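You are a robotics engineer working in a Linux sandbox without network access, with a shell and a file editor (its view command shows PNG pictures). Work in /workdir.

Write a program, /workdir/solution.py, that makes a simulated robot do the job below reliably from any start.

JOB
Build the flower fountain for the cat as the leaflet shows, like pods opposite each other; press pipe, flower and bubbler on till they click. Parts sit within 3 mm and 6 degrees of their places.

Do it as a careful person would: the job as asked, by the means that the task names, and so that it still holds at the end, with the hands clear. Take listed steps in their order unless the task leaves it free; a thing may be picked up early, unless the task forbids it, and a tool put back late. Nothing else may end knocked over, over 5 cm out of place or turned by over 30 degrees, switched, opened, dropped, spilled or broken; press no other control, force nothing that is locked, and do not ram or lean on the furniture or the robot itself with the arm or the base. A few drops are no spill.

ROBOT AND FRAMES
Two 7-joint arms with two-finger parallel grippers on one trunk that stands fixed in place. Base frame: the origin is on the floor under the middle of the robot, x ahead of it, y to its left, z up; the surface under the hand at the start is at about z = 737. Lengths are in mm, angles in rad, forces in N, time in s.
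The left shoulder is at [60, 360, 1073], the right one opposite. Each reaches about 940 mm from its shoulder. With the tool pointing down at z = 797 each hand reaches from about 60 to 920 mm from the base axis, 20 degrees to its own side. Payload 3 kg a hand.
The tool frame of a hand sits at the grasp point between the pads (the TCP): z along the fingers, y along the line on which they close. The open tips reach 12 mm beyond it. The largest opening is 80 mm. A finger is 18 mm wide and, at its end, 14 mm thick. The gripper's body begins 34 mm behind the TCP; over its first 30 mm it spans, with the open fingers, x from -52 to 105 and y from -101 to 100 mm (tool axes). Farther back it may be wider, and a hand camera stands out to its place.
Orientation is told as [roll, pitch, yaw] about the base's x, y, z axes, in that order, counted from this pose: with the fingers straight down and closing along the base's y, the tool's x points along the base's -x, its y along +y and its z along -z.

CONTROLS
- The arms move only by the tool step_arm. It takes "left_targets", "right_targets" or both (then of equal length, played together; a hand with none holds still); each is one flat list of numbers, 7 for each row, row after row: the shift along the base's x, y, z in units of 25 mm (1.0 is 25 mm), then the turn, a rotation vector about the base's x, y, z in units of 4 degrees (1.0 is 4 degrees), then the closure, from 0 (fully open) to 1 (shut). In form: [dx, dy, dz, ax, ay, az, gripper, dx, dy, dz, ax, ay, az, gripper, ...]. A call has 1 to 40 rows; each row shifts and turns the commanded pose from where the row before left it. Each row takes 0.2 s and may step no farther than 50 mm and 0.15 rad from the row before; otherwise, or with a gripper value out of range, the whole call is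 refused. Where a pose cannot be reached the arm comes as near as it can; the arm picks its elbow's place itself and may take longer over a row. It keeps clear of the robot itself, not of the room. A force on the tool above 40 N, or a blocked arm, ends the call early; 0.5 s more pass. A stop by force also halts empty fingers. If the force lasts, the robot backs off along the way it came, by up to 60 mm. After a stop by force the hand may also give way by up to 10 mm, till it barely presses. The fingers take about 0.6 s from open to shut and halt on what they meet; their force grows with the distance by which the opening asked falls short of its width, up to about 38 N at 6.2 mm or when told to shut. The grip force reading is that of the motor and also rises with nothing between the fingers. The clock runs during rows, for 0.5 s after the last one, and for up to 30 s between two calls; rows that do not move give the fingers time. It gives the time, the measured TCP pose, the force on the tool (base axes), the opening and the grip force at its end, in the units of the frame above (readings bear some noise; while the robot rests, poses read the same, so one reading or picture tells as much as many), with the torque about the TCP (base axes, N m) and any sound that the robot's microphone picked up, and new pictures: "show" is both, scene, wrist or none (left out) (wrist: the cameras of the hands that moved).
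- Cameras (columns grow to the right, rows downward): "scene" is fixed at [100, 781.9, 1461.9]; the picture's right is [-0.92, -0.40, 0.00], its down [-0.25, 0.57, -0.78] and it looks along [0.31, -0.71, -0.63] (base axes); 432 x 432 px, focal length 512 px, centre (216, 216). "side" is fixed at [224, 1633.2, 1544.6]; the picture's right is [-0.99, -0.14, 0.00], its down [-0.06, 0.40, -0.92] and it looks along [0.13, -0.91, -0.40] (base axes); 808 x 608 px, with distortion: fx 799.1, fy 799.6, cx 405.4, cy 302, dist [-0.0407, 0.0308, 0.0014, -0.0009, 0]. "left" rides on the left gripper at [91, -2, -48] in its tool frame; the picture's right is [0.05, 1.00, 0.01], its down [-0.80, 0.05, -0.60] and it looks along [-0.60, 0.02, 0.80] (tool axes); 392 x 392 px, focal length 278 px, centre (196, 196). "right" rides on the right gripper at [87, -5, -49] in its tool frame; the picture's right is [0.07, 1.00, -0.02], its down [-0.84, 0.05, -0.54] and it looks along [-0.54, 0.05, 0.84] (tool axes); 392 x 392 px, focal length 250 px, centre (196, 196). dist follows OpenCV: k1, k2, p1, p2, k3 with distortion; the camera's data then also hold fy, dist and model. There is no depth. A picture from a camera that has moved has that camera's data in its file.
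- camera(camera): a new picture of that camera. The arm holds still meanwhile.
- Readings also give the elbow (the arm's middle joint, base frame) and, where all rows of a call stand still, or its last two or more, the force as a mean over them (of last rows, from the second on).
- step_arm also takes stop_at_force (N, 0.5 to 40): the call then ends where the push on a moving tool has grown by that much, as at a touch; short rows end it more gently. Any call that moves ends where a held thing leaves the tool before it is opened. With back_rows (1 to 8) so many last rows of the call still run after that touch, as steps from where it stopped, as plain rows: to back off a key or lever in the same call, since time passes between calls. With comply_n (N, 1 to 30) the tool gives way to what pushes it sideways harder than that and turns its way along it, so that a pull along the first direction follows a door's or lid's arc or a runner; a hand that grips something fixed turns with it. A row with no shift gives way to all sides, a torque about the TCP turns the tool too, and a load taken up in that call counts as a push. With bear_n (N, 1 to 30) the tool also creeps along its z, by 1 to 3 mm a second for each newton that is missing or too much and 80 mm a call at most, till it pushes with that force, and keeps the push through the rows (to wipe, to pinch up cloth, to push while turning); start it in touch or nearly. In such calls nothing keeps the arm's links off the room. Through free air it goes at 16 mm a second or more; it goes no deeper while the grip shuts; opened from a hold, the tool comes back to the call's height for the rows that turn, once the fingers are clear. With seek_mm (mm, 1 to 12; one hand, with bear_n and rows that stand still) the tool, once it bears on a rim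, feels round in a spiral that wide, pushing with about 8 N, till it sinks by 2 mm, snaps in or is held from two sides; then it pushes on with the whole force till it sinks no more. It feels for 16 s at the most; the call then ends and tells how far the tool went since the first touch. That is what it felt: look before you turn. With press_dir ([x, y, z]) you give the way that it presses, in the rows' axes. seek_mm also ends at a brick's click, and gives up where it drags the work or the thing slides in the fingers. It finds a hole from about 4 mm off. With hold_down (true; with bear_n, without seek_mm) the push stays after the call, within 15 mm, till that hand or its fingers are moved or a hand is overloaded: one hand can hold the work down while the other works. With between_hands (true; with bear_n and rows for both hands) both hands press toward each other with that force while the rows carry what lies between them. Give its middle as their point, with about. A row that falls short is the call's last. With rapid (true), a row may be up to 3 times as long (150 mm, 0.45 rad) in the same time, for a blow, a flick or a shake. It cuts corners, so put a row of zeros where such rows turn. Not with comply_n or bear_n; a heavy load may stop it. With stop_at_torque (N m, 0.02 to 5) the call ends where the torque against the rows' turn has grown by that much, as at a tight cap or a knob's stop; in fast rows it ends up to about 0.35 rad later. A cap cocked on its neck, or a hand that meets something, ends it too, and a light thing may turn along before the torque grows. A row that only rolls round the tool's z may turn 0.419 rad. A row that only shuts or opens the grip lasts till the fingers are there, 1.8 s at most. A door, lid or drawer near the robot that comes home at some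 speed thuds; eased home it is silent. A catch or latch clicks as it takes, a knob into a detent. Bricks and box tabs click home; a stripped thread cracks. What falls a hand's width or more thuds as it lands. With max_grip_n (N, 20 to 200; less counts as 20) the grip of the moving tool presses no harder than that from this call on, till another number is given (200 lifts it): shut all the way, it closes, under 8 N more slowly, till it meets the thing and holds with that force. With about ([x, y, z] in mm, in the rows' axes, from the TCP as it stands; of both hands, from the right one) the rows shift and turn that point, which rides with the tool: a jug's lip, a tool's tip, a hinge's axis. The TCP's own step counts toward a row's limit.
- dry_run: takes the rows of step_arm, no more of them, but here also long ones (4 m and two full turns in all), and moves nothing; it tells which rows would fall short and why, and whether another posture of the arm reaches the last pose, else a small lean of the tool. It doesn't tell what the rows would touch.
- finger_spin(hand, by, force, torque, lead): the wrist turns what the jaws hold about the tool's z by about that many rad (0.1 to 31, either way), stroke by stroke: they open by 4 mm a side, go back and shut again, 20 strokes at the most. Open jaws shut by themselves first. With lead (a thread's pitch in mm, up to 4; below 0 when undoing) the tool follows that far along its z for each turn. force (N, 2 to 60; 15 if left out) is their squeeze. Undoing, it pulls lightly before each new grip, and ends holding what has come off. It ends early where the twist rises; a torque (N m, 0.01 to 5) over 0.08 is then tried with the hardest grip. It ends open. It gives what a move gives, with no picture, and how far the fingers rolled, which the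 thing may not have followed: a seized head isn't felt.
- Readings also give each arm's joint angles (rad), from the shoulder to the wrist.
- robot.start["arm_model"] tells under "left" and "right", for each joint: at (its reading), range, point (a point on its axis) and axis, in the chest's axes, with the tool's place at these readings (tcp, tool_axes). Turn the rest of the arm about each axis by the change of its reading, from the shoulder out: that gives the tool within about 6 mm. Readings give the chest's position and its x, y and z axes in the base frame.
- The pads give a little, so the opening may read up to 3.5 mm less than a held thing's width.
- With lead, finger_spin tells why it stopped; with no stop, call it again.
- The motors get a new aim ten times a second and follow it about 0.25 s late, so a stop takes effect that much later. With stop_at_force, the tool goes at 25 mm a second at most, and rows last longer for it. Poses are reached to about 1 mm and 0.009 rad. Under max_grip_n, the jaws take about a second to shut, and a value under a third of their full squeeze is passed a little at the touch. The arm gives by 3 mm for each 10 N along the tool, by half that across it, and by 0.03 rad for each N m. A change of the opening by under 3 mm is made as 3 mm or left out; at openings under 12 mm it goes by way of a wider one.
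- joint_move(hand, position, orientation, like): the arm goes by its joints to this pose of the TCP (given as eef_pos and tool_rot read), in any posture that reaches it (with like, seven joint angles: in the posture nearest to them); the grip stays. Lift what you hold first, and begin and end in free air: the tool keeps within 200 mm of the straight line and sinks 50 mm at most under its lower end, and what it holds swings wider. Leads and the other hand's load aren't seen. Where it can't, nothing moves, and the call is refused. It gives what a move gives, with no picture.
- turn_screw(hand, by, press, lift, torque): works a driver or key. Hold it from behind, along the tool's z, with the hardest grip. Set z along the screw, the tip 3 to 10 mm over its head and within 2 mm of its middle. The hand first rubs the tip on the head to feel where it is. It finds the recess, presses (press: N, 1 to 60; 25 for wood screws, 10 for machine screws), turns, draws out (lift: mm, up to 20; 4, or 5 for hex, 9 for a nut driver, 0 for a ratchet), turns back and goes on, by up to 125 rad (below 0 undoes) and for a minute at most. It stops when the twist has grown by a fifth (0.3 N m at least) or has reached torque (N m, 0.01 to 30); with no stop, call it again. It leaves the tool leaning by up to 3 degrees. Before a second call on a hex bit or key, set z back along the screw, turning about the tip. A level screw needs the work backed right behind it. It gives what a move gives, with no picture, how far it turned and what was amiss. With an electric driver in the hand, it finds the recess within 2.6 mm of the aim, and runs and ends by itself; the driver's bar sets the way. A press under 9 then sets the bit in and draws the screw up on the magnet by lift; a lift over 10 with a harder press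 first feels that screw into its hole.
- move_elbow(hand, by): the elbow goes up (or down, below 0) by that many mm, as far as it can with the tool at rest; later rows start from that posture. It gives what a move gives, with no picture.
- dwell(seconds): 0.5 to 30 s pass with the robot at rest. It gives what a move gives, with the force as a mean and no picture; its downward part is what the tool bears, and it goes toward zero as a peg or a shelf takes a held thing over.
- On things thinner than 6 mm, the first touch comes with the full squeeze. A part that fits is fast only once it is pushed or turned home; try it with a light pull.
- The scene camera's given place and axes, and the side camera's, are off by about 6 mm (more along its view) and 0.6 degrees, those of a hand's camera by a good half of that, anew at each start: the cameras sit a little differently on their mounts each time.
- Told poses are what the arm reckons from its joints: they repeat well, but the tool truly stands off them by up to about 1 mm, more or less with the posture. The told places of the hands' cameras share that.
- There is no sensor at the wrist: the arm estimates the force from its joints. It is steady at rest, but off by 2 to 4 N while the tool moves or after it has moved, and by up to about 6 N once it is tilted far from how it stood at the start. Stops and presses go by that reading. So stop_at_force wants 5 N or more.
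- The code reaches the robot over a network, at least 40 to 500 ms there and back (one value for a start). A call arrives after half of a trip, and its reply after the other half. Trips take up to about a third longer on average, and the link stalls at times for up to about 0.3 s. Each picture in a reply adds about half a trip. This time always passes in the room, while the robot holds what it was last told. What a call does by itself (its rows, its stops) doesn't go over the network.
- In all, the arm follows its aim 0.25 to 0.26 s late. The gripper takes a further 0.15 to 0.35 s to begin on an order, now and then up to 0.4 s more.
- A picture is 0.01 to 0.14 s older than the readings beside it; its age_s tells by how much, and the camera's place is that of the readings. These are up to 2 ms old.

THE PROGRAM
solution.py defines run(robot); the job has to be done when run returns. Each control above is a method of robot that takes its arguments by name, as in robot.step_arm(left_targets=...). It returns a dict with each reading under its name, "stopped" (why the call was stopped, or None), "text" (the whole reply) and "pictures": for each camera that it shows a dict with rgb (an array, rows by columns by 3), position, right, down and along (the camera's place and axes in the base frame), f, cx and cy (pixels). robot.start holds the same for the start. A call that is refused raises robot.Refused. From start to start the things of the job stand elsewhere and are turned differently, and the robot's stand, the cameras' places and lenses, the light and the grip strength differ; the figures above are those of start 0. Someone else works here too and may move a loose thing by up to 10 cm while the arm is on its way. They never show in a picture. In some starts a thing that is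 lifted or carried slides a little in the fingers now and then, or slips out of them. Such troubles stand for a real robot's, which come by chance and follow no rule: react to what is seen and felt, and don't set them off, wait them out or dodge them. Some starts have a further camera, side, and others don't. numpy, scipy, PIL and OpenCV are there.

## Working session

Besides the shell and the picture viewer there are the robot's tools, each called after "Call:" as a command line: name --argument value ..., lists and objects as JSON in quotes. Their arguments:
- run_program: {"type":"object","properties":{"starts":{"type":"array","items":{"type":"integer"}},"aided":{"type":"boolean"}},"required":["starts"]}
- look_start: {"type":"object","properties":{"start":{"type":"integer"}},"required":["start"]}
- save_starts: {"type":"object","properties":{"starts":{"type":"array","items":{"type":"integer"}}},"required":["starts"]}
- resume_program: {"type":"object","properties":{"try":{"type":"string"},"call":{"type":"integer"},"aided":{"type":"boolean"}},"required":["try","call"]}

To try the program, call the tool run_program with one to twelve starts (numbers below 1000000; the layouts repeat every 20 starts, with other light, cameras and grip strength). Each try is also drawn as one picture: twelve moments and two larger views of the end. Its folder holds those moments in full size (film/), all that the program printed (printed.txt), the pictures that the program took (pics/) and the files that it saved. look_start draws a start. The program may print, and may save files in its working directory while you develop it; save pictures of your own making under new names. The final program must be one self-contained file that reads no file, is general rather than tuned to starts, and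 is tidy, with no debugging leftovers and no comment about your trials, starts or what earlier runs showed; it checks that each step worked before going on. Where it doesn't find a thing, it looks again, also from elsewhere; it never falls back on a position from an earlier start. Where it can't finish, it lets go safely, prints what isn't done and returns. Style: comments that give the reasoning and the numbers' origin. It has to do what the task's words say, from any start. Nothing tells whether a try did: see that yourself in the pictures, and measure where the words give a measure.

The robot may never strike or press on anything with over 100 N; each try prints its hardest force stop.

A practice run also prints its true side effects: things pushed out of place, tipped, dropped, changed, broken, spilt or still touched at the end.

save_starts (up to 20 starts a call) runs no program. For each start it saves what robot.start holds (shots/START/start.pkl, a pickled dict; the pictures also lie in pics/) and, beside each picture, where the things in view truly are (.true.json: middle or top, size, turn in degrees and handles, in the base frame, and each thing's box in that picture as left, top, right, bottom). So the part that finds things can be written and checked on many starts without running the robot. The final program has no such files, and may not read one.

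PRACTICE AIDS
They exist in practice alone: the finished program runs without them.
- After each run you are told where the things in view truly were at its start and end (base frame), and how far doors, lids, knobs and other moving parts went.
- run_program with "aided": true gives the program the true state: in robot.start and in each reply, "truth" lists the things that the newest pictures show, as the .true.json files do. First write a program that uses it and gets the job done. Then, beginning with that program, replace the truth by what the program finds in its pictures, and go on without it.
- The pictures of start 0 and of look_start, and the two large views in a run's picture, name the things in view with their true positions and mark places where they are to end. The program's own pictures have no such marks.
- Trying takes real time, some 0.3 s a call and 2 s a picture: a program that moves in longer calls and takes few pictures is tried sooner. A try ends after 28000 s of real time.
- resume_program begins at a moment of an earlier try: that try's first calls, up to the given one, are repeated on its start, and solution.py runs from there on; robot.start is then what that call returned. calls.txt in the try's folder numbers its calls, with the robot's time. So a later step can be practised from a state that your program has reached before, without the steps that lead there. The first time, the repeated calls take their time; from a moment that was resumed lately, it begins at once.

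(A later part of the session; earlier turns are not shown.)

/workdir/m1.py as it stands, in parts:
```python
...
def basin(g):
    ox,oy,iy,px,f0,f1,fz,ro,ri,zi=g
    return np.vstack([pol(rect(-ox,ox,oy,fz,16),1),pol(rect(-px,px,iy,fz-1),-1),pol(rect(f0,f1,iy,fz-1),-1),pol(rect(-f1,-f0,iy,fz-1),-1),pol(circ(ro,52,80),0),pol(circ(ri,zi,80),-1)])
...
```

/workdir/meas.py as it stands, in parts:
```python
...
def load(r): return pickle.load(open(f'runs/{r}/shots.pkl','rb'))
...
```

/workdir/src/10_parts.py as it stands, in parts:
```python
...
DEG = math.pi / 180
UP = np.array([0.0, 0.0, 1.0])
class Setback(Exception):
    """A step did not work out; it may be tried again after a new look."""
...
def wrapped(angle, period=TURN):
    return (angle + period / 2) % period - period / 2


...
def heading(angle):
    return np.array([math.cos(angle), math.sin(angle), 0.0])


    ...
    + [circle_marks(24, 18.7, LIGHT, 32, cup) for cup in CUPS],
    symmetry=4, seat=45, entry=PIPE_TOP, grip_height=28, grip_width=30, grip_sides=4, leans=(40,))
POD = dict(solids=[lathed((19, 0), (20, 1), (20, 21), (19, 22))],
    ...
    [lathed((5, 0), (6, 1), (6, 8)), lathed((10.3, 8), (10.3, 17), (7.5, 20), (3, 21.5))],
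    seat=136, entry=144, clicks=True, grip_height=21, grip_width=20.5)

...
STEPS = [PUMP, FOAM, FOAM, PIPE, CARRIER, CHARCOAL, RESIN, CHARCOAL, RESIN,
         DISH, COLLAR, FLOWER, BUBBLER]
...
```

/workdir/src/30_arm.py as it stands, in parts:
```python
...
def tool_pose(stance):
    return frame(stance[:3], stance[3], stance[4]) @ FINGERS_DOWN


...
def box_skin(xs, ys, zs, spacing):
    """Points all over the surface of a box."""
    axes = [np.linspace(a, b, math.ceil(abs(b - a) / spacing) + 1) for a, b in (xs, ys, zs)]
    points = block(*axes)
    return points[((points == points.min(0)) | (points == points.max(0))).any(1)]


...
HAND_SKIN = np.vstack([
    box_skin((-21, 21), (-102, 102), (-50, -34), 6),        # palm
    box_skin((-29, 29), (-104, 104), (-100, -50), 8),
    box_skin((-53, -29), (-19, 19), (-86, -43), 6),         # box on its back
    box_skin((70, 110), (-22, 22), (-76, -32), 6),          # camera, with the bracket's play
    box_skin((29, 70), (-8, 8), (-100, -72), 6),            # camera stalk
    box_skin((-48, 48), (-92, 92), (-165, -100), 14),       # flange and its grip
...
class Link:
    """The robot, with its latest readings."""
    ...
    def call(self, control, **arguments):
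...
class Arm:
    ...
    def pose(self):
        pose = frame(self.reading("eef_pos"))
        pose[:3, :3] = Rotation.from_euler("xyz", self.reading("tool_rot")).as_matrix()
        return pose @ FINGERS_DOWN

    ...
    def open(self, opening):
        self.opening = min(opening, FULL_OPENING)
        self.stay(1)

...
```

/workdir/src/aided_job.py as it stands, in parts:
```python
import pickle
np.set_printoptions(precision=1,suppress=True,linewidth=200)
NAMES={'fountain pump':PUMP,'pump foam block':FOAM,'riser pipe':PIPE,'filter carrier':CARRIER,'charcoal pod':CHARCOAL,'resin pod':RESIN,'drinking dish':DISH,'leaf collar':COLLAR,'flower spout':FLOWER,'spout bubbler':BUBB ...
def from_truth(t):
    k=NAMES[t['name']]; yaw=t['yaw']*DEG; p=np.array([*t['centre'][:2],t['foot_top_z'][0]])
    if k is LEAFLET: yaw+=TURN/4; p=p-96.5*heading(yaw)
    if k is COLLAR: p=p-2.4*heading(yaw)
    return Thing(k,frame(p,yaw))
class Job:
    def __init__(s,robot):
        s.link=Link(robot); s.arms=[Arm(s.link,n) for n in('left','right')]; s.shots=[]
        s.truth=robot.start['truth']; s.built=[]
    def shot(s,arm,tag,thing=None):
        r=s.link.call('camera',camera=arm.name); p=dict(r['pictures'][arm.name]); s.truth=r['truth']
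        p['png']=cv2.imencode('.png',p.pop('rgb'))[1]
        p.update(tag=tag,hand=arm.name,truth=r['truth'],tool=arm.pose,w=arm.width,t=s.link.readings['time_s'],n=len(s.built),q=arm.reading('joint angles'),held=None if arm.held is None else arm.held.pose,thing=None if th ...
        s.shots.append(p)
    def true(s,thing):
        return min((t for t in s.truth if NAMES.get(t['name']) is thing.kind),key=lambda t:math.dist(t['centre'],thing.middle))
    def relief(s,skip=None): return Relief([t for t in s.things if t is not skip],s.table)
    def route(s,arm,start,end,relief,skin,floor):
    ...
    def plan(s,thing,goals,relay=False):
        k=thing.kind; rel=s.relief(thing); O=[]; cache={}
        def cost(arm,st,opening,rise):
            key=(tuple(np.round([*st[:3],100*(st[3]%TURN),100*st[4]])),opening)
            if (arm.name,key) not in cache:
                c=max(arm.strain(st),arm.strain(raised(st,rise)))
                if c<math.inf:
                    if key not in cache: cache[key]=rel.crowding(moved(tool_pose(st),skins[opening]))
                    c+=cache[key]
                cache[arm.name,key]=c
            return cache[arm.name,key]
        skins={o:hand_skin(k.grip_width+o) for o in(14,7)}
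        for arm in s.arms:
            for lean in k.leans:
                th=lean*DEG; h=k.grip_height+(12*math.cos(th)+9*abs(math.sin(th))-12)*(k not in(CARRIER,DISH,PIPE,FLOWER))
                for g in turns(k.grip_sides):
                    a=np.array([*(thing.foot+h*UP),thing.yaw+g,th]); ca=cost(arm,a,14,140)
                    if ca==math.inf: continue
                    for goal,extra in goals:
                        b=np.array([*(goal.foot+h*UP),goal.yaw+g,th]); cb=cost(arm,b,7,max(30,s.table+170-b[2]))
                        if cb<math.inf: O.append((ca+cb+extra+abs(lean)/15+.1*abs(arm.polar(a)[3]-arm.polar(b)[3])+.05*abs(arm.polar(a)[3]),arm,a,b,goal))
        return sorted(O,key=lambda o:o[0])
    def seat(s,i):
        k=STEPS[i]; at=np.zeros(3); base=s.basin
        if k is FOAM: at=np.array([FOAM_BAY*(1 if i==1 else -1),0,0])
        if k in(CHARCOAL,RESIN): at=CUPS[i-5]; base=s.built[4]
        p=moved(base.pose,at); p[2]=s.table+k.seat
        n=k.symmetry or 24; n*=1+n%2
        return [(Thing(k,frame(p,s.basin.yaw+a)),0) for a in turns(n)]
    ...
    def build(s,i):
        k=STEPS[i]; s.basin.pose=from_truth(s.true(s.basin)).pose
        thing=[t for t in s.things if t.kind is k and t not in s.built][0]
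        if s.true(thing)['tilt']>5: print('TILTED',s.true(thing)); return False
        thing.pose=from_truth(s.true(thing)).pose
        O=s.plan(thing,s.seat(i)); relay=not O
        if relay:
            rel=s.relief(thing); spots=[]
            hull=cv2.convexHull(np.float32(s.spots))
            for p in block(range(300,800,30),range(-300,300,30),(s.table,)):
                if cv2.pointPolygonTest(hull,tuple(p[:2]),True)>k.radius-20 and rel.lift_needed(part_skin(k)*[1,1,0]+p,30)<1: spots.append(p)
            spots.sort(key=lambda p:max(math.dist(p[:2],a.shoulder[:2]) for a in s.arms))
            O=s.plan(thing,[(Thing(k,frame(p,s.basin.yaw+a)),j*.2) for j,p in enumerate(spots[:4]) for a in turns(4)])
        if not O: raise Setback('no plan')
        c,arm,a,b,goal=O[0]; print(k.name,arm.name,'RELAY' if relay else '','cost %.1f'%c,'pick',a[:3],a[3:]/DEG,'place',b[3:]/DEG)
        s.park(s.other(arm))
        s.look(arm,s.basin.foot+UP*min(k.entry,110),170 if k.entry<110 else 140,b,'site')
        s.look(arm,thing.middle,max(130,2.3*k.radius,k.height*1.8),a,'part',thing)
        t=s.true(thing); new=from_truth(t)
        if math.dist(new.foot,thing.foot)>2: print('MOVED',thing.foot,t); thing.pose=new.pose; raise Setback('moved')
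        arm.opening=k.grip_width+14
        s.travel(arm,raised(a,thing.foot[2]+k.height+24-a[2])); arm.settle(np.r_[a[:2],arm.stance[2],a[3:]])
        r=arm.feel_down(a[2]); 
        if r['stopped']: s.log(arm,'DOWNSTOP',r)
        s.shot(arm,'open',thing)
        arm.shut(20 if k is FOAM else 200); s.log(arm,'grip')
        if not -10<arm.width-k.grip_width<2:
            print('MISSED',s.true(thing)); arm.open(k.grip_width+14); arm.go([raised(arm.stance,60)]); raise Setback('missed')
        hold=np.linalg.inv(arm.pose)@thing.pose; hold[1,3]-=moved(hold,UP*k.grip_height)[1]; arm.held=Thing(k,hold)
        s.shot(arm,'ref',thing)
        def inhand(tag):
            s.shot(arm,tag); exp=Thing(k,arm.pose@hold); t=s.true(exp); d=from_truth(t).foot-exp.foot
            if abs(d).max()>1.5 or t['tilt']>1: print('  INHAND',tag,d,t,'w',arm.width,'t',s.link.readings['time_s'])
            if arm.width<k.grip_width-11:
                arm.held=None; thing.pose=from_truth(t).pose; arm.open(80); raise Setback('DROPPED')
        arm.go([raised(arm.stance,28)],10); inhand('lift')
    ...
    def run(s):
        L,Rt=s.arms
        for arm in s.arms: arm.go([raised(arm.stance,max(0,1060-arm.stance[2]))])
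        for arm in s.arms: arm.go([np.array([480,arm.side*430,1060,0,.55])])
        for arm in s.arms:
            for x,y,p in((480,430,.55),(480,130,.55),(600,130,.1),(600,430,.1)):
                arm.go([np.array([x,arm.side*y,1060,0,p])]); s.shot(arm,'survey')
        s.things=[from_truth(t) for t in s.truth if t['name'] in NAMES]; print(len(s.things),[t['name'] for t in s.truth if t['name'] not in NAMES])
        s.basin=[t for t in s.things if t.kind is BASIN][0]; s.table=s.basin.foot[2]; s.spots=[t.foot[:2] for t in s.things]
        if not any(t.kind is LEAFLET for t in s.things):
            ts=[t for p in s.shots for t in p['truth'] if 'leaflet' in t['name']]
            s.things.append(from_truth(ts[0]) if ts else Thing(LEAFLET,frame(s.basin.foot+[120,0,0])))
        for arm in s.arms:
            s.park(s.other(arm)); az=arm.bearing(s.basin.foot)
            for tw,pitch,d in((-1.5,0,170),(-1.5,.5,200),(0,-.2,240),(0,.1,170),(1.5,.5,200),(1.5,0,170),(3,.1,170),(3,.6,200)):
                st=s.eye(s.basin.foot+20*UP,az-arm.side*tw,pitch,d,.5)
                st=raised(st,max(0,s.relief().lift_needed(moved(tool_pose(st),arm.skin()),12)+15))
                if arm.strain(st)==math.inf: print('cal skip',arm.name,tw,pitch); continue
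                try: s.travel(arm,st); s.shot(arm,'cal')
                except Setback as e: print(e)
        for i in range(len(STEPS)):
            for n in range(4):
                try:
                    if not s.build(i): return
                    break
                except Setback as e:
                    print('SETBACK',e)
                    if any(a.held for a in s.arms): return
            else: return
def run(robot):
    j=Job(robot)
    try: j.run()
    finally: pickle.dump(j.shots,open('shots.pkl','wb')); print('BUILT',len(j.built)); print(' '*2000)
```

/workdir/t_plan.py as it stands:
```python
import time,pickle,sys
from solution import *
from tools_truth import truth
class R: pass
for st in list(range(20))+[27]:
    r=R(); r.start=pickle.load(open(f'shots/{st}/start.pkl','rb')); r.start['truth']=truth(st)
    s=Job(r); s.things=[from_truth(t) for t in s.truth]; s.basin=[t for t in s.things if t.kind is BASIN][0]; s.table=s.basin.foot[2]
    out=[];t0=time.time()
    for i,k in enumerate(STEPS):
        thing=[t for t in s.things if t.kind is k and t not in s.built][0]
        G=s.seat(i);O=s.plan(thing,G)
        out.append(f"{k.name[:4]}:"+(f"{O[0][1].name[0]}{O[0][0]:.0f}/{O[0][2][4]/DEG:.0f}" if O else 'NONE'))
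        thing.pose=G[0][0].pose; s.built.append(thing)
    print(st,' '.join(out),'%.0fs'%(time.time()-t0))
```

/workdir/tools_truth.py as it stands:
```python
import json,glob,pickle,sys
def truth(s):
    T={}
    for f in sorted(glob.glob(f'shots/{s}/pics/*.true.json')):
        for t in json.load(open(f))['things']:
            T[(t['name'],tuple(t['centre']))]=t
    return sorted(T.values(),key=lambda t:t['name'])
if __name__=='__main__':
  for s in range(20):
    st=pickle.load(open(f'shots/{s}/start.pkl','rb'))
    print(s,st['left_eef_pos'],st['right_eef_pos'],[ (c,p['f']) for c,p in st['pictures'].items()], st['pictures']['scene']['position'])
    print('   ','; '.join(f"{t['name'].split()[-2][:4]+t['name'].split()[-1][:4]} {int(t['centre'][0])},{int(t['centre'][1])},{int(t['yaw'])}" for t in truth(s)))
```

```bash
cd /workdir && python - <<'E'
import re
p='src/30_arm.py'; s=open(p).read()
s=s.replace("""    box_skin((-21, 21), (-102, 102), (-50, -34), 6),        # palm
    box_skin((-29, 29), (-104, 104), (-100, -50), 8),
    box_skin((-53, -29), (-19, 19), (-86, -43), 6),         # box on its back
    box_skin((70, 110), (-22, 22), (-76, -32), 6),          # camera, with the bracket's play
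""","""    box_skin((-18, 18), (-102, 102), (-42, -34), 4),        # palm
    box_skin((-23, 23), (-104, 104), (-100, -42), 7),
    box_skin((-53, -23), (-19, 19), (-86, -43), 6),         # box on its back
    box_skin((70, 118), (-22, 22), (-86, -36), 6),          # camera, with the bracket's play
""")
open(p,'w').write(s)
p='src/10_parts.py'; s=open(p).read()
s=s.replace("grip_height=28, grip_width=30, grip_sides=4, leans=(40,))","grip_height=31, grip_width=30, grip_sides=4, leans=(43,))")
s=s.replace("clicks=True, grip_height=21, grip_width=20.5","clicks=True, grip_height=22, grip_width=20.5")
open(p,'w').write(s)
p='src/aided_job.py'; s=open(p).read()
s=s.replace("a=np.array([*(thing.foot+h*UP),thing.yaw+g,th])","back=3*math.sin(th); a=np.array([*(thing.foot+h*UP+back*heading(thing.yaw+g)),thing.yaw+g,th])")
s=s.replace("b=np.array([*(goal.foot+h*UP),goal.yaw+g,th])","b=np.array([*(goal.foot+h*UP+back*heading(goal.yaw+g)),goal.yaw+g,th])")
open(p,'w').write(s)
E
cat src/10_parts.py src/30_arm.py src/aided_job.py > solution.py
python - <<'E'
from solution import *
print(tool_pose([0,0,0,0,43*DEG]))
E
python t_plan.py
```

```text
[[-0.7  0.  -0.7  0. ]
 [ 0.   1.   0.   0. ]
 [ 0.7  0.  -0.7  0. ]
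 [ 0.   0.   0.   1. ]]
0 pump:l0/0 foam:r1/0 foam:r2/0 pipe:r0/0 filt:r5/43 char:r0/0 resi:r0/0 char:r1/0 resi:l0/0 drin:l1/0 leaf:r1/0 flow:r1/0 bubb:l3/15 2s
1 pump:r0/0 foam:l1/0 foam:l1/0 pipe:r0/0 filt:r5/43 char:l2/0 resi:r0/0 char:r0/0 resi:l0/0 drin:l1/0 leaf:l1/0 flow:l0/0 bubb:l3/15 2s
2 pump:r0/0 foam:r1/0 foam:NONE pipe:r0/0 filt:l5/43 char:l0/0 resi:l0/0 char:r0/0 resi:l0/0 drin:r1/0 leaf:l1/0 flow:l0/0 bubb:r4/-15 2s
3 pump:r0/0 foam:r2/0 foam:r2/0 pipe:r0/0 filt:l6/43 char:r0/0 resi:r0/0 char:r0/0 resi:l0/0 drin:r0/0 leaf:r1/0 flow:l0/0 bubb:r3/15 2s
4 pump:l0/0 foam:l1/0 foam:l1/0 pipe:r0/0 filt:l8/43 char:r0/0 resi:r0/0 char:l0/0 resi:r2/-15 drin:r1/0 leaf:l1/0 flow:r0/0 bubb:r3/-15 2s
5 pump:r0/0 foam:r6/0 foam:r4/0 pipe:r0/0 filt:NONE char:r2/0 resi:r7/-15 char:r0/0 resi:r0/0 drin:r0/0 leaf:l2/-15 flow:r0/0 bubb:r3/-15 2s
6 pump:l2/15 foam:l1/0 foam:l1/0 pipe:r0/0 filt:l5/43 char:l0/0 resi:l1/0 char:r0/0 resi:l0/0 drin:l0/0 leaf:r1/0 flow:l0/0 bubb:l3/15 2s
7 pump:r0/0 foam:l3/15 foam:l1/0 pipe:r0/0 filt:l5/43 char:r2/-15 resi:r0/0 char:r0/0 resi:r0/0 drin:l0/0 leaf:l1/0 flow:l1/-15 bubb:l3/15 2s
8 pump:l2/0 foam:l2/0 foam:l2/0 pipe:r1/-15 filt:r9/43 char:l0/0 resi:l2/-15 char:l0/0 resi:r3/30 drin:l0/0 leaf:l1/0 flow:l0/0 bubb:l3/-15 2s
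9 pump:r0/0 foam:r6/15 foam:l1/0 pipe:r0/0 filt:l8/43 char:r0/0 resi:r0/0 char:l0/0 resi:r2/-15 drin:r0/0 leaf:r1/0 flow:r0/0 bubb:r3/15 2s
10 pump:l2/0 foam:l2/0 foam:r2/0 pipe:r0/0 filt:r5/43 char:r0/0 resi:l0/0 char:l0/0 resi:l0/0 drin:l0/0 leaf:l1/0 flow:r1/-15 bubb:l3/15 2s
11 pump:l0/0 foam:r2/0 foam:r2/0 pipe:r0/0 filt:l5/43 char:l0/0 resi:r0/0 char:r0/0 resi:l0/0 drin:r0/0 leaf:l1/0 flow:r0/0 bubb:l3/15 2s
12 pump:l0/0 foam:r7/0 foam:l4/0 pipe:r0/0 filt:r5/43 char:l2/-15 resi:l1/0 char:r0/0 resi:l0/0 drin:l1/0 leaf:l1/0 flow:l0/0 bubb:l3/15 2s
13 pump:r0/0 foam:r1/0 foam:l3/0 pipe:r0/0 filt:r5/43 char:l1/0 resi:l0/0 char:r0/0 resi:r2/-15 drin:l0/0 leaf:r1/0 flow:l0/0 bubb:r3/-15 2s
14 pump:r1/0 foam:r2/0 foam:r2/0 pipe:r0/0 filt:l6/43 char:r0/0 resi:r0/0 char:l2/-15 resi:l0/0 drin:r1/0 leaf:l1/0 flow:r0/0 bubb:r3/15 2s
15 pump:l0/0 foam:l2/0 foam:NONE pipe:r1/-15 filt:l8/43 char:l1/0 resi:l0/0 char:l1/0 resi:l0/0 drin:l2/15 leaf:l1/0 flow:l0/0 bubb:r3/15 2s
16 pump:l0/0 foam:r2/0 foam:l1/0 pipe:r0/0 filt:r5/43 char:r2/-15 resi:r0/0 char:r0/0 resi:l0/0 drin:l1/0 leaf:l1/0 flow:r0/0 bubb:l3/-15 2s
17 pump:l0/0 foam:l2/0 foam:l1/0 pipe:r0/0 filt:r5/43 char:l0/0 resi:l2/30 char:r0/0 resi:r2/-15 drin:l0/0 leaf:l1/0 flow:r0/0 bubb:l3/15 2s
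18 pump:r0/0 foam:l3/0 foam:r6/0 pipe:r0/0 filt:r7/43 char:r1/0 resi:r0/0 char:r0/0 resi:r0/0 drin:l2/15 leaf:r1/0 flow:r0/0 bubb:r3/15 2s
19 pump:r0/0 foam:r2/0 foam:l1/0 pipe:r0/0 filt:l6/43 char:r0/0 resi:r0/0 char:r0/0 resi:l0/0 drin:l1/0 leaf:l1/0 flow:l1/0 bubb:l3/15 2s
27 pump:r0/0 foam:l2/0 foam:l1/0 pipe:r0/0 filt:l5/43 char:r2/-15 resi:r0/0 char:r0/0 resi:l0/0 drin:r1/0 leaf:l1/0 flow:l2/-15 bubb:r3/15 2s
```

Call:
run_program --starts '[0,1]' --aided true

```text
start 0: the program crashed; ended at 22 s after 20 calls; force stops 0; side effects: none; picture: runs/010_start0/film.png
truly, at the start (base frame, mm): fountain pump middle [569.0, 82.0, 758.0], turned -14.0 degrees; pump foam block middle [385.0, 265.0, 751.0], turned 128.0 degrees; pump foam block middle [577.0, -257.0, 751.0], turned -4.0 degrees; filter carrier middle [665.0, -385.0, 754.0], turned 170.0 degrees; charcoal pod middle [448.0, 143.0, 748.0], turned 103.0 degrees; resin pod middle [392.0, -147.0, 748.0], turned 72.0 degrees; charcoal pod middle [519.0, -245.0, 748.0], turned 61.0 degrees; resin pod middle [368.0, 13.0, 748.0], turned 113.0 degrees; drinking dish middle [648.0, 243.0, 752.0], turned 75.0 degrees; leaf collar middle [380.0, 94.0, 745.0], turned -15.0 degrees; riser pipe middle [501.0, -427.0, 793.0], turned -88.0 degrees; flower spout middle [388.0, -421.0, 748.0], turned -15.0 degrees; spout bubbler middle [453.0, 432.0, 748.0], turned 175.0 degrees; fountain basin middle [536.0, -100.0, 763.0], turned -52.0 degrees; fountain leaflet middle [839.0, -81.0, 870.0], turned -101.0 degrees
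truly, at the end (base frame, mm): fountain pump middle [569.0, 82.0, 758.0], turned -14.0 degrees; pump foam block middle [385.0, 265.0, 751.0], turned 128.0 degrees; pump foam block middle [577.0, -257.0, 751.0], turned -4.0 degrees; filter carrier middle [665.0, -385.0, 754.0], turned 170.0 degrees; charcoal pod middle [448.0, 143.0, 748.0], turned 103.0 degrees; resin pod middle [392.0, -147.0, 748.0], turned 72.0 degrees; charcoal pod middle [519.0, -245.0, 748.0], turned 61.0 degrees; resin pod middle [368.0, 13.0, 748.0], turned 113.0 degrees; drinking dish middle [648.0, 243.0, 752.0], turned 75.0 degrees; leaf collar middle [380.0, 94.0, 745.0], turned -15.0 degrees; riser pipe middle [501.0, -427.0, 793.0], turned -88.0 degrees; flower spout middle [388.0, -421.0, 748.0], turned -15.0 degrees; spout bubbler middle [453.0, 432.0, 748.0], turned 175.0 degrees
                                                                                                                                                                                                                                                                                                                                                                                                                                                                                                                                                                                                                                                                                                                                                                                                                                                                                                                                                                                                                                                                                                                                                                                                                                                                                                                                                                                                                                                                                                                                                                               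                                                                                                                                                                                                                                                                                                                                                                                                                   
Traceback (most recent call last):
  File "solution.py", line 659, in run
    try: j.run()
         ~~~~~^^
  File "solution.py", line 636, in run
    s.basin=[t for t in s.things if t.kind is BASIN][0]; s.table=s.basin.foot[2]; s.spots=[t.foot[:2] for t in s.things]
            ~~~~~~~~~~~~~~~~~~~~~~~~~~~~~~~~~~~~~~~~^^^
IndexError: list index out of range

start 1: the program crashed; ended at 23 s after 20 calls; force stops 0; side effects: none; picture: runs/010_start1/film.png
truly, at the start (base frame, mm): fountain pump middle [373.0, 27.0, 768.0], turned 25.0 degrees; pump foam block middle [352.0, -177.0, 761.0], turned -52.0 degrees; pump foam block middle [412.0, 360.0, 761.0], turned 27.0 degrees; filter carrier middle [620.0, -188.0, 764.0], turned -3.0 degrees; charcoal pod middle [368.0, 435.0, 758.0], turned 179.0 degrees; resin pod middle [454.0, -109.0, 758.0], turned -123.0 degrees; charcoal pod middle [392.0, 197.0, 758.0], turned -57.0 degrees; resin pod middle [367.0, -289.0, 758.0], turned -78.0 degrees; drinking dish middle [530.0, 235.0, 762.0], turned -166.0 degrees; leaf collar middle [564.0, 393.0, 756.0], turned 80.0 degrees; riser pipe middle [558.0, -327.0, 803.0], turned -88.0 degrees; flower spout middle [424.0, -236.0, 758.0], turned -144.0 degrees; spout bubbler middle [333.0, 160.0, 758.0], turned 20.0 degrees; fountain basin middle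 [531.0, 22.0, 773.0], turned -128.0 degrees; fountain leaflet middle [823.0, -62.0, 880.0], turned -89.0 degrees
truly, at the end (base frame, mm): fountain pump middle [373.0, 27.0, 768.0], turned 25.0 degrees; pump foam block middle [352.0, -177.0, 761.0], turned -52.0 degrees; pump foam block middle [412.0, 360.0, 761.0], turned 27.0 degrees; filter carrier middle [620.0, -188.0, 764.0], turned -3.0 degrees; charcoal pod middle [368.0, 435.0, 758.0], turned 179.0 degrees; resin pod middle [454.0, -109.0, 758.0], turned -123.0 degrees; charcoal pod middle [392.0, 197.0, 758.0], turned -57.0 degrees; resin pod middle [367.0, -289.0, 758.0], turned -78.0 degrees; drinking dish middle [530.0, 235.0, 762.0], turned -166.0 degrees; leaf collar middle [564.0, 393.0, 756.0], turned 80.0 degrees; riser pipe middle [558.0, -327.0, 803.0], turned -88.0 degrees; flower spout middle [424.0, -236.0, 758.0], turned -144.0 degrees; spout bubbler middle [333.0, 160.0, 758.0], turned 20.0 degrees
                                                                                                                                                                                                                                                                                                                                                                                                                                                                                                                                                                                                                                                                                                                                                                                                                                                                                                                                                                                                                                                                                                                                                                                                                                                                                                                                                                                                                                                         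                                                                                                                                                                                                                                                                                                                                                                                                                                                                                                                                         
Traceback (most recent call last):
  File "solution.py", line 659, in run
    try: j.run()
         ~~~~~^^
  File "solution.py", line 636, in run
    s.basin=[t for t in s.things if t.kind is BASIN][0]; s.table=s.basin.foot[2]; s.spots=[t.foot[:2] for t in s.things]
            ~~~~~~~~~~~~~~~~~~~~~~~~~~~~~~~~~~~~~~~~^^^
IndexError: list index out of range
```

```bash
cd /workdir && python - <<'E'
import pickle
S=pickle.load(open('runs/010_start0/shots.pkl','rb'))
for p in S: print(p['hand'],len(p['truth']),[t['name'][-6:] for t in p['truth']])
print(S[0]['truth'][0]); print({k:v for k,v in S[0].items() if k not in('png','truth')})
p='src/aided_job.py'; s=open(p).read()
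s=s.replace("""s.truth=r['truth']
        p['png']""","""s.truth=r['truth']
        p['png']""")
s=s.replace("""        return min((t for t in s.truth if NAMES.get(t['name']) is thing.kind),key=lambda t:math.dist(t['centre'],thing.middle))
""","""        others=[o for o in s.things if o.kind is thing.kind and o is not thing and o is not s.cur]
        def pick(T):
            T=[t for t in T if NAMES.get(t['name']) is thing.kind and all(math.dist(t['centre'],o.middle)>6 for o in others)]
            return min(T,key=lambda t:math.dist(t['centre'],thing.middle)) if T else None
        t=pick(s.truth)
        for cam in ['scene','left','right']+['side']*('side' in s.link.robot.start['pictures']):
            if t is None: t=pick(s.link.call('camera',camera=cam)['truth'])
        if t is None: raise Setback('UNSEEN '+thing.kind.name)
        return t
""")
s=s.replace("s.truth=robot.start['truth']; s.built=[]","s.truth=robot.start['truth']; s.built=[]; s.cur=None")
s=s.replace("""        s.things=[from_truth(t) for t in s.truth if t['name'] in NAMES];""","""        s.truth=list({(t['name'],tuple(t['centre'])):t for T in [s.link.robot.start['truth']]+[p['truth'] for p in s.shots] for t in T}.values())
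        s.things=[from_truth(t) for t in s.truth if t['name'] in NAMES];""")
s=s.replace("""k=STEPS[i]; s.basin.pose=from_truth(s.true(s.basin)).pose
        thing=[t for t in s.things if t.kind is k and t not in s.built][0]
        if s.true(thing)['tilt']>5: print('TILTED',s.true(thing)); return False
        thing.pose=from_truth(s.true(thing)).pose
""","""k=STEPS[i]
        s.cur=thing=[t for t in s.things if t.kind is k and t not in s.built][0]
""")
s=s.replace("""b,'site')
""","""b,'site')
        nb=from_truth(s.true(s.basin))
        if math.dist(nb.foot,s.basin.foot)>1.5 or abs(wrapped(nb.yaw-s.basin.yaw))>.02:
            print('BASINMOVED',s.basin.foot,nb.foot,s.link.readings['time_s']); D=nb.pose@np.linalg.inv(s.basin.pose)
            for t in s.built+[s.basin]: t.pose=D@t.pose
            raise Setback('basin moved')
""")
s=s.replace("""        if math.dist(new.foot,thing.foot)>2: print('MOVED',thing.foot,t);""","""        if t['tilt']>5: print('TILTED',t); return False
        if math.dist(new.foot,thing.foot)>2: print('MOVED',s.link.readings['time_s'],thing.foot,t);""")
s=s.replace("print('MISSED',s.true(thing));","print('MISSED',s.true(thing)); thing.pose=from_truth(s.true(thing)).pose;")
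s=s.replace("; print(' '*2000)","")
# keep the tail of the output short: log to a file, print only the notable lines
s=s.replace("import pickle\n","""import pickle,builtins
LOG=[]
def print(*a):
    t=' '.join(map(str,a)); LOG.append(t)
    if any(w in t for w in('MOVED','INHAND','SETBACK','TILTED','BUILT','MISSED','NOREACH','DOWNSTOP')): builtins.print(t[:150])
""",1)
s=s.replace("print('BUILT',len(j.built))","print('BUILT',len(j.built)); open('log.txt','w').write('\\n'.join(LOG))")
open(p,'w').write(s)
E
cat src/10_parts.py src/30_arm.py src/aided_job.py > solution.py
```

```text
left 13 ['n pump', ' block', ' block', 'arrier', 'al pod', 'in pod', 'al pod', 'in pod', 'g dish', 'collar', 'r pipe', ' spout', 'ubbler']
left 14 ['n pump', ' block', ' block', 'arrier', 'al pod', 'in pod', 'al pod', 'in pod', 'g dish', 'collar', 'r pipe', ' spout', 'ubbler', ' basin']
left 15 ['n pump', ' block', ' block', 'arrier', 'al pod', 'in pod', 'al pod', 'in pod', 'g dish', 'collar', 'r pipe', ' spout', 'ubbler', ' basin', 'eaflet']
left 13 ['n pump', ' block', ' block', 'arrier', 'al pod', 'in pod', 'al pod', 'in pod', 'g dish', 'collar', 'r pipe', ' spout', 'ubbler']
right 13 ['n pump', ' block', ' block', 'arrier', 'al pod', 'in pod', 'al pod', 'in pod', 'g dish', 'collar', 'r pipe', ' spout', 'ubbler']
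right 15 ['n pump', ' block', ' block', 'arrier', 'al pod', 'in pod', 'al pod', 'in pod', 'g dish', 'collar', 'r pipe', ' spout', 'ubbler', ' basin', 'eaflet']
right 15 ['n pump', ' block', ' block', 'arrier', 'al pod', 'in pod', 'al pod', 'in pod', 'g dish', 'collar', 'r pipe', ' spout', 'ubbler', ' basin', 'eaflet']
right 13 ['n pump', ' block', ' block', 'arrier', 'al pod', 'in pod', 'al pod', 'in pod', 'g dish', 'collar', 'r pipe', ' spout', 'ubbler']
{'name': 'fountain pump', 'centre': [569.0, 82.0, 758.0], 'size': [44.0, 34.0, 42.0], 'yaw': -14.0, 'tilt': 0, 'foot_top_z': [737.0, 779.0]}
{'position': array([ 427.7,  427.7, 1148.1]), 'right': array([-0.0448,  0.999 ,  0.0124]), 'down': array([0.9948, 0.0435, 0.092 ]), 'along': array([ 0.0914,  0.0164, -0.9957]), 'f': 277.8, 'cx': 196.0, 'cy': 196.0, 'age_s': 0.053, 'tag': 'survey', 'hand': 'left', 'tool': array([[-8.52524522e-01,  1.04537376e-03, -5.22686184e-01,
         4.79700000e+02],
       [ 0.00000000e+00,  9.99998000e-01,  1.99999867e-03,
         4.29800000e+02],
       [ 5.22687229e-01,  1.70504791e-03, -8.52522817e-01,
         1.05990000e+03],
       [ 0.00000000e+00,  0.00000000e+00,  0.00000000e+00,
         1.00000000e+00]]), 'w': 80.0, 't': 6.8, 'n': 0, 'q': [-0.052, -0.009, -0.077, 2.07, -0.07, 1.627, -0.115], 'held': None, 'thing': None}
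```

Call:
run_program --starts '[1]' --aided true

```text
start 1: the program ran to its end; ended at 612 s after 472 calls; force stops 0; side effects: none; picture: runs/011_start1/film.png
truly, at the start (base frame, mm): fountain pump middle [373.0, 27.0, 768.0], turned 25.0 degrees; pump foam block middle [352.0, -177.0, 761.0], turned -52.0 degrees; pump foam block middle [412.0, 360.0, 761.0], turned 27.0 degrees; filter carrier middle [620.0, -188.0, 764.0], turned -3.0 degrees; charcoal pod middle [368.0, 435.0, 758.0], turned 179.0 degrees; resin pod middle [454.0, -109.0, 758.0], turned -123.0 degrees; charcoal pod middle [392.0, 197.0, 758.0], turned -57.0 degrees; resin pod middle [367.0, -289.0, 758.0], turned -78.0 degrees; drinking dish middle [530.0, 235.0, 762.0], turned -166.0 degrees; leaf collar middle [564.0, 393.0, 756.0], turned 80.0 degrees; riser pipe middle [558.0, -327.0, 803.0], turned -88.0 degrees; flower spout middle [424.0, -236.0, 758.0], turned -144.0 degrees; spout bubbler middle [333.0, 160.0, 758.0], turned 20.0 degrees; fountain basin middle [531.0, 22.0, 773.0], turned -128.0 degrees; fountain leaflet middle [823.0, -62.0, 880.0], turned -89.0 degrees
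truly, at the end (base frame, mm): fountain pump middle [531.0, 23.0, 774.0], turned 52.0 degrees; pump foam block middle [509.0, -7.0, 767.0], turned 52.0 degrees; pump foam block middle [554.0, 51.0, 767.0], turned 52.0 degrees; filter carrier middle [530.0, 23.0, 809.0], turned 51.0 degrees; charcoal pod middle [525.0, 70.0, 813.0], turned -159.0 degrees; resin pod middle [482.0, 18.0, 813.0], turned -23.0 degrees; charcoal pod middle [535.0, -26.0, 813.0], turned -68.0 degrees; resin pod middle [578.0, 28.0, 813.0], turned -53.0 degrees; drinking dish middle [531.0, 22.0, 834.0], turned 172.0 degrees; leaf collar middle [532.0, 24.0, 858.0], turned 53.0 degrees; riser pipe middle [531.0, 23.0, 831.0], turned -52.0 degrees; flower spout middle [531.0, 23.0, 880.0], turned -129.0 degrees; spout bubbler middle [531.0, 23.0, 894.0], turned 22.0 degrees; fountain basin middle [531.0, 22.0, 773.0], turned -128.0 degrees; fountain leaflet middle [823.0, -62.0, 880.0], turned -89.0 degrees
  INHAND lift [1.  0.  0.1] {'name': 'pump foam block', 'centre': [352.0, -177.0, 789.0], 'size': [18.0, 34.0, 28.0], 'yaw': -52.0, 'tilt': 2, 'foot_t
  INHAND over [-0.1  0.3  0.2] {'name': 'pump foam block', 'centre': [509.0, -6.0, 789.0], 'size': [18.0, 34.0, 28.0], 'yaw': 52.0, 'tilt': 2, 'foot_t
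  INHAND over [-0.3 -1.3  0.4] {'name': 'pump foam block', 'centre': [554.0, 51.0, 789.0], 'size': [18.0, 34.0, 28.0], 'yaw': 52.0, 'tilt': 2, 'foot_t
SETBACK the right arm fell short: out of reach
BUILT 13
```

```bash
cd /workdir && cut -c1-260 runs/011_start1/log.txt; du -sh runs/011_start1; df -h . | tail -1
```

```text
15 []
cal skip left 3 0.6
pump right  cost 0.1 pick [373.  27. 771.] [25.  0.] place [52.  0.]
  grip 107.7 [373.6  26.4 770.4] F [0.3, 0.1, 1.1] w 33.9 37.9 
  touch gap 0.4 120.1 [531.1  22.3 776.8] F [0.0, -0.8, 2.0] w 33.9 38.4 
  RESULT pump [0. 0. 0.] 0 basin [0. 0. 0.]
foam block left  cost 0.7 pick [ 352.  -177.   770.5] [-52.   0.] place [52.  0.]
  grip 150.4 [ 352.2 -176.9  770.8] F [0.1, -0.4, 1.0] w 26.9 14.9 
  INHAND lift [1.  0.  0.1] {'name': 'pump foam block', 'centre': [352.0, -177.0, 789.0], 'size': [18.0, 34.0, 28.0], 'yaw': -52.0, 'tilt': 2, 'foot_top_z': [775.0, 804.0]} w 25.8 t 151.9
  INHAND over [-0.1  0.3  0.2] {'name': 'pump foam block', 'centre': [509.0, -6.0, 789.0], 'size': [18.0, 34.0, 28.0], 'yaw': 52.0, 'tilt': 2, 'foot_top_z': [775.0, 804.0]} w 25.8 t 156.8
  touch gap -0.3 164.1 [509.1  -7.7 776.5] F [-0.4, 0.2, -0.4] w 25.8 17.6 
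  RESULT foam block [ 0.7 -0.   0. ] 0 basin [0. 0. 0.]
foam block left  cost 1.0 pick [412.  360.  770.5] [27.  0.] place [52.  0.]
  grip 185.6 [411.4 359.5 771.3] F [-1.3, -1.3, 0.4] w 26.0 17.3 
  INHAND over [-0.3 -1.3  0.4] {'name': 'pump foam block', 'centre': [554.0, 51.0, 789.0], 'size': [18.0, 34.0, 28.0], 'yaw': 52.0, 'tilt': 2, 'foot_top_z': [775.0, 803.0]} w 25.8 t 192.5
  touch gap 5.9 198.4 [553.9  50.8 783.2] F [0.9, -0.4, -0.2] w 25.8 17.9 
  SEEK gap -0.2 200.9 [553.8  51.3 777.1] F [1.3, -0.3, 0.6] w 25.8 18.3 ['the left tool went since the first touch: [0.0, -0.1, -6.0]', 'stopped in row 4 (left hand): it sank and bears again, or is held from two sides; the commanded pose is now the measured o
  RESULT foam block [0.3 0.  0. ] 0 basin [0. 0. 0.]
pipe right  cost 0.0 pick [ 558. -327.  831.] [2. 0.] place [37.  0.]
  grip 231.3 [ 558.7 -327.3  831.2] F [0.9, 0.9, 2.2] w 16.0 37.9 
  touch gap 1.4 244.9 [531.5  22.2 860.6] F [0.5, -0.4, 1.5] w 16.0 37.4 
  press gap 0.8 246.4 [532.   22.9 860. ] F [-1.2, -2.2, 19.0] w 16.0 38.8 
  press gap -0.3 247.9 [532.4  23.1 858.9] F [-4.4, -6.2, 28.9] w 16.0 37.5 ['heard: snap']
SETBACK the right arm fell short: out of reach
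pipe right  cost 0.0 pick [531.  22. 859.] [37.  0.] place [37.  0.]
  grip 267.8 [531.   21.7 859.4] F [1.3, -0.3, 0.7] w 16.0 38.2 
  touch gap 0.1 278.9 [530.4  22.4 859.5] F [-0.2, -0.2, 0.4] w 16.0 38.1 
  press gap 0.0 280.3 [531.3  22.4 859.4] F [-3.3, -4.1, 19.7] w 16.0 37.7 
  press gap -0.1 281.8 [531.5  22.8 859.3] F [-4.0, -6.5, 29.8] w 16.0 38.1 
  RESULT pipe [0. 1. 0.] 0 basin [0. 0. 0.]
filter carrier right  cost 5.0 pick [ 619.9 -190.   778. ] [267.  43.] place [322.  43.]
  grip 301.3 [ 619.6 -190.7  778. ] F [0.6, -2.0, 0.5] w 29.4 38.1 
  touch gap -0.1 319.8 [533.2  20.4 822.9] F [0.4, -0.3, -0.5] w 29.4 38.1 
  RESULT filter carrier [-1.  1.  0.] 0 basin [0. 0. 0.]
charcoal pod left  cost 1.7 pick [368.2 435.7 772.4] [254. -15.] place [-83. -15.]
  grip 349.9 [368.  435.9 772. ] F [0.9, -2.0, 0.9] w 38.4 37.8 
  touch gap 0.2 361.2 [525.2  71.6 827.2] F [0.9, -0.8, 1.7] w 38.4 38.1 
  RESULT charcoal pod [ 0.  -0.7  0. ] 0 basin [0. 0. 0.]
resin pod right  cost 0.2 pick [ 454.  -109.   770.5] [87.  0.] place [187.   0.]
  grip 388.5 [ 453.9 -109.   770.6] F [-0.2, -0.8, 0.1] w 38.4 37.7 
  touch gap 0.1 402.1 [481.9  17.8 825.7] F [1.8, -0.1, 0.6] w 38.4 37.7 
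  RESULT resin pod [-0.3  0.   0. ] 0 basin [0. 0. 0.]
charcoal pod left  cost 0.3 pick [392.  197.  770.5] [288.   0.] place [277.   0.]
  grip 428.3 [392.4 196.5 770.9] F [-0.7, -0.1, 1.0] w 38.6 38.0 
  touch gap -0.2 441.4 [535.1 -25.9 825.7] F [-0.3, 0.2, 0.3] w 38.6 37.6 
  RESULT charcoal pod [-0.  -1.3  0. ] 0 basin [0. 0. 0.]
resin pod left  cost 0.1 pick [ 367.  -289.   770.5] [-18.   0.] place [7. 0.]
  grip 460.1 [ 366.9 -288.6  770.4] F [0.0, -1.5, 0.0] w 38.6 37.9 
  touch gap -0.0 474.7 [579.   28.1 825.4] F [-2.0, -0.9, -0.9] w 38.4 38.3 
  RESULT resin pod [-0.7 -0.   0. ] 0 basin [0. 0. 0.]
drinking dish left  cost 0.5 pick [530. 235. 778.] [-16.   0.] place [322.   0.]
  grip 492.2 [529.6 234.7 777.1] F [-0.6, -1.3, 2.6] w 27.7 37.7 
  touch gap 0.1 508.8 [531.   21.7 849.2] F [-1.0, 0.2, 0.5] w 27.7 38.3 
  RESULT drinking dish [ 0. -1.  0.] 0 basin [0. 0. 0.]
leaf collar left  cost 0.5 pick [563.6 390.6 769. ] [368.   0.] place [340.   0.]
  grip 525.8 [563.2 390.4 768.1] F [-1.1, -0.5, 0.3] w 23.5 37.9 
  touch gap 18.1 540.5 [530.6  21.7 888.2] F [-0.4, -1.0, 0.8] w 23.5 37.8 
  SEEK gap -0.1 544.0 [530.5  22.  870. ] F [-0.2, -0.4, 0.1] w 23.5 38.1 ['the left tool went since the first touch: [-0.5, 0.3, -18.2]', 'stopped in row 4 (left hand): it sank and bears again, or is held from two sides; the commanded pose is now the measured
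  RESULT leaf collar [-0.4 -0.9  0. ] 0 basin [0. 0. 0.]
flower left  cost 0.0 pick [ 424. -236.  766.] [-54.   0.] place [-38.   0.]
  grip 561.3 [ 424.1 -235.8  766.5] F [-0.3, 0.5, 0.2] w 53.8 38.1 
  touch gap 1.5 574.9 [531.5  22.  890. ] F [-1.2, -0.9, 1.0] w 53.8 38.2 
  press gap -0.1 576.4 [532.   21.7 888.4] F [-4.7, 0.6, 18.0] w 53.8 37.7 ['heard: snap']
  RESULT flower [0. 0. 0.] 0 basin [0. 0. 0.]
bubbler left  cost 3.0 pick [333.4 159.4 770.9] [305.  15.] place [307.  15.]
  grip 593.4 [333.8 159.8 771.1] F [-1.2, -1.0, 0.8] w 19.3 38.3 
  touch gap 1.4 606.8 [531.7  21.2 908.5] F [-2.0, -0.1, 0.2] w 19.3 37.2 
  press gap -0.1 608.3 [531.   22.2 907. ] F [-0.7, -1.5, 17.9] w 19.3 37.8 ['heard: snap']
  RESULT bubbler [0. 1. 0.] 0 basin [0. 0. 0.]
BUILT 13
56M	runs/011_start1
/dev/vda        252G  1.8G   80G   3% /
```

View /workdir/runs/011_start1/film.png

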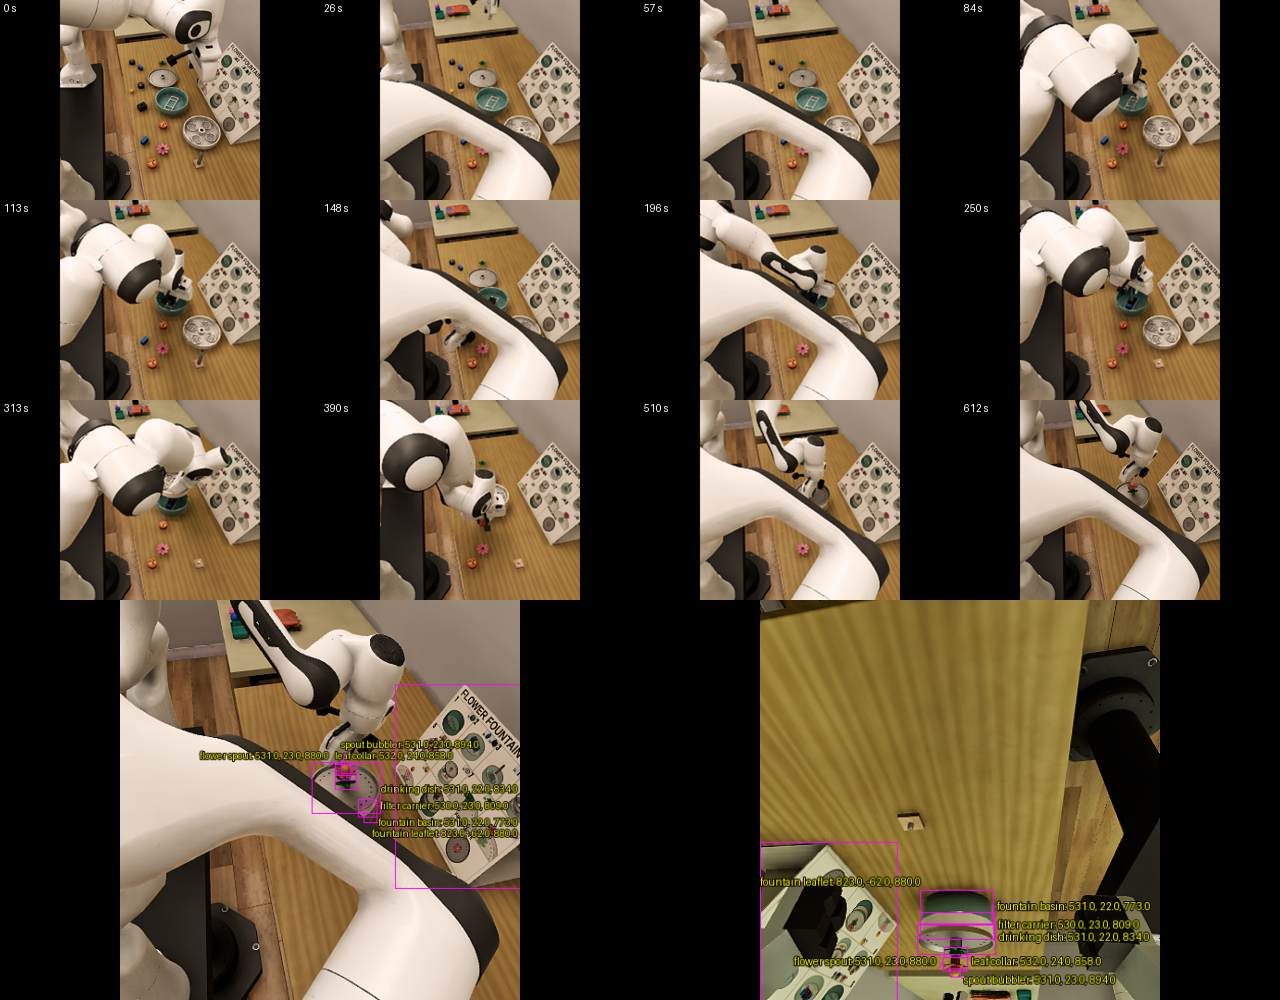

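```bash
cd /workdir && ls runs/011_start1; awk 'NR>150 && NR<175' runs/011_start1/calls.txt | cut -c1-300
```

```text
calls.txt
film
film.png
log.txt
pics
printed.txt
shots.pkl
solution.py
151 192.6 s camera
152 194.2 s step_arm
153 195.0 s step_arm
154 195.9 s step_arm
155 196.8 s step_arm
156 198.4 s step_arm
157 200.9 s step_arm
158 202.1 s step_arm
159 203.8 s step_arm
160 203.9 s camera
161 204.4 s dry_run
162 209.9 s step_arm
163 210.2 s dry_run
164 216.1 s step_arm
165 216.2 s camera
166 216.5 s dry_run
167 219.9 s step_arm
168 220.1 s camera
169 220.3 s dry_run
170 222.4 s step_arm
171 223.2 s step_arm
172 224.1 s step_arm
173 225.0 s step_arm
174 225.9 s step_arm
```

```bash
cd /workdir && grep -n -E " (24[4-9]|25[0-2])\.[0-9] s" runs/011_start1/calls.txt; cat > /tmp/t.py <<'E'
def run(robot):
    link=Link(robot)
    def show(t): r=link.readings; print(t,r['time_s'],r['right_eef_pos'],r['right_contact_force'],r['right_width'],r.get('stopped'),[l[:200] for l in r['text'].split('\n') if not l.startswith(('left','right','chest','time_s'))])
    show('start')
    z=[0,0,0,0,0,0,1]
    link.call('step_arm',right_targets=z*4,bear_n=30); show('press')
    link.call('step_arm',right_targets=z*2); show('stay')
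    link.call('step_arm',right_targets=z*2); show('stay')
    link.call('step_arm',right_targets=[0,0,.04,0,0,0,1]); show('up1')
    link.call('step_arm',right_targets=[0,0,0,0,0,0,.7]); show('open')
    link.call('step_arm',right_targets=[0,0,.6,0,0,0,.7]*3); show('up45')
E
cat src/10_parts.py src/30_arm.py /tmp/t.py > solution.py
```

```text
189:189 244.9 s step_arm
190:190 246.4 s step_arm
191:191 247.9 s step_arm
192:192 248.7 s step_arm
193:193 250.4 s step_arm
194:194 251.7 s step_arm
195:195 252.2 s dry_run
```

Call:
resume_program --try "011_start1" --call 190 --aided true

```text
start 1: the program ran to its end; ended at 254 s after 6 calls; force stops 0; side effects: none; picture: runs/012_start1/film.png
truly, at the start (base frame, mm): fountain pump middle [373.0, 27.0, 768.0], turned 25.0 degrees; pump foam block middle [352.0, -177.0, 761.0], turned -52.0 degrees; pump foam block middle [412.0, 360.0, 761.0], turned 27.0 degrees; filter carrier middle [620.0, -188.0, 764.0], turned -3.0 degrees; charcoal pod middle [368.0, 435.0, 758.0], turned 179.0 degrees; resin pod middle [454.0, -109.0, 758.0], turned -123.0 degrees; charcoal pod middle [392.0, 197.0, 758.0], turned -57.0 degrees; resin pod middle [367.0, -289.0, 758.0], turned -78.0 degrees; drinking dish middle [530.0, 235.0, 762.0], turned -166.0 degrees; leaf collar middle [564.0, 393.0, 756.0], turned 80.0 degrees; riser pipe middle [558.0, -327.0, 803.0], turned -88.0 degrees; flower spout middle [424.0, -236.0, 758.0], turned -144.0 degrees; spout bubbler middle [333.0, 160.0, 758.0], turned 20.0 degrees; fountain basin middle [531.0, 22.0, 773.0], turned -128.0 degrees; fountain leaflet middle [823.0, -62.0, 880.0], turned -89.0 degrees
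truly, at the end (base frame, mm): fountain pump middle [531.0, 22.0, 774.0], turned 52.0 degrees; pump foam block middle [509.0, -7.0, 767.0], turned 52.0 degrees; pump foam block middle [554.0, 51.0, 767.0], turned 52.0 degrees; filter carrier middle [620.0, -188.0, 764.0], turned -3.0 degrees; charcoal pod middle [368.0, 435.0, 758.0], turned 179.0 degrees; resin pod middle [454.0, -109.0, 758.0], turned -123.0 degrees; charcoal pod middle [392.0, 197.0, 758.0], turned -57.0 degrees; resin pod middle [367.0, -289.0, 758.0], turned -78.0 degrees; drinking dish middle [530.0, 235.0, 762.0], turned -166.0 degrees; leaf collar middle [564.0, 393.0, 756.0], turned 80.0 degrees; riser pipe middle [531.0, 22.0, 831.0], turned -53.0 degrees; flower spout middle [424.0, -236.0, 758.0], turned -144.0 degrees; spout bubbler middle [333.0, 160.0, 758.0], turned 20.0 degrees; fountain basin middle [531.0, 22.0, 773.0], turned -128.0 degrees; fountain leaflet middle [823.0, -62.0, 880.0], turned -89.0 degrees
start 246.4 [531.8, 22.9, 860.0] [-1.2, -2.2, 19.0] 16.0 None []
press 247.8 [532.4, 23.4, 859.2] [-4.6, -6.1, 29.3] 16.0 None ['heard: snap']
stay 248.9 [532.5, 23.5, 859.2] [-4.4, -5.9, 29.2] 16.0 None []
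stay 250.0 [532.6, 23.5, 859.1] [-4.1, -5.6, 29.0] 16.0 None []
up1 250.8 [532.9, 23.7, 859.2] [-4.2, -5.7, 29.3] 16.0 None []
open 253.0 [532.6, 23.2, 859.4] [1.5, -0.6, -0.5] 24.1 None []
up45 254.3 [531.2, 22.2, 890.7] [0.8, 0.1, -0.2] 24.1 None []
```

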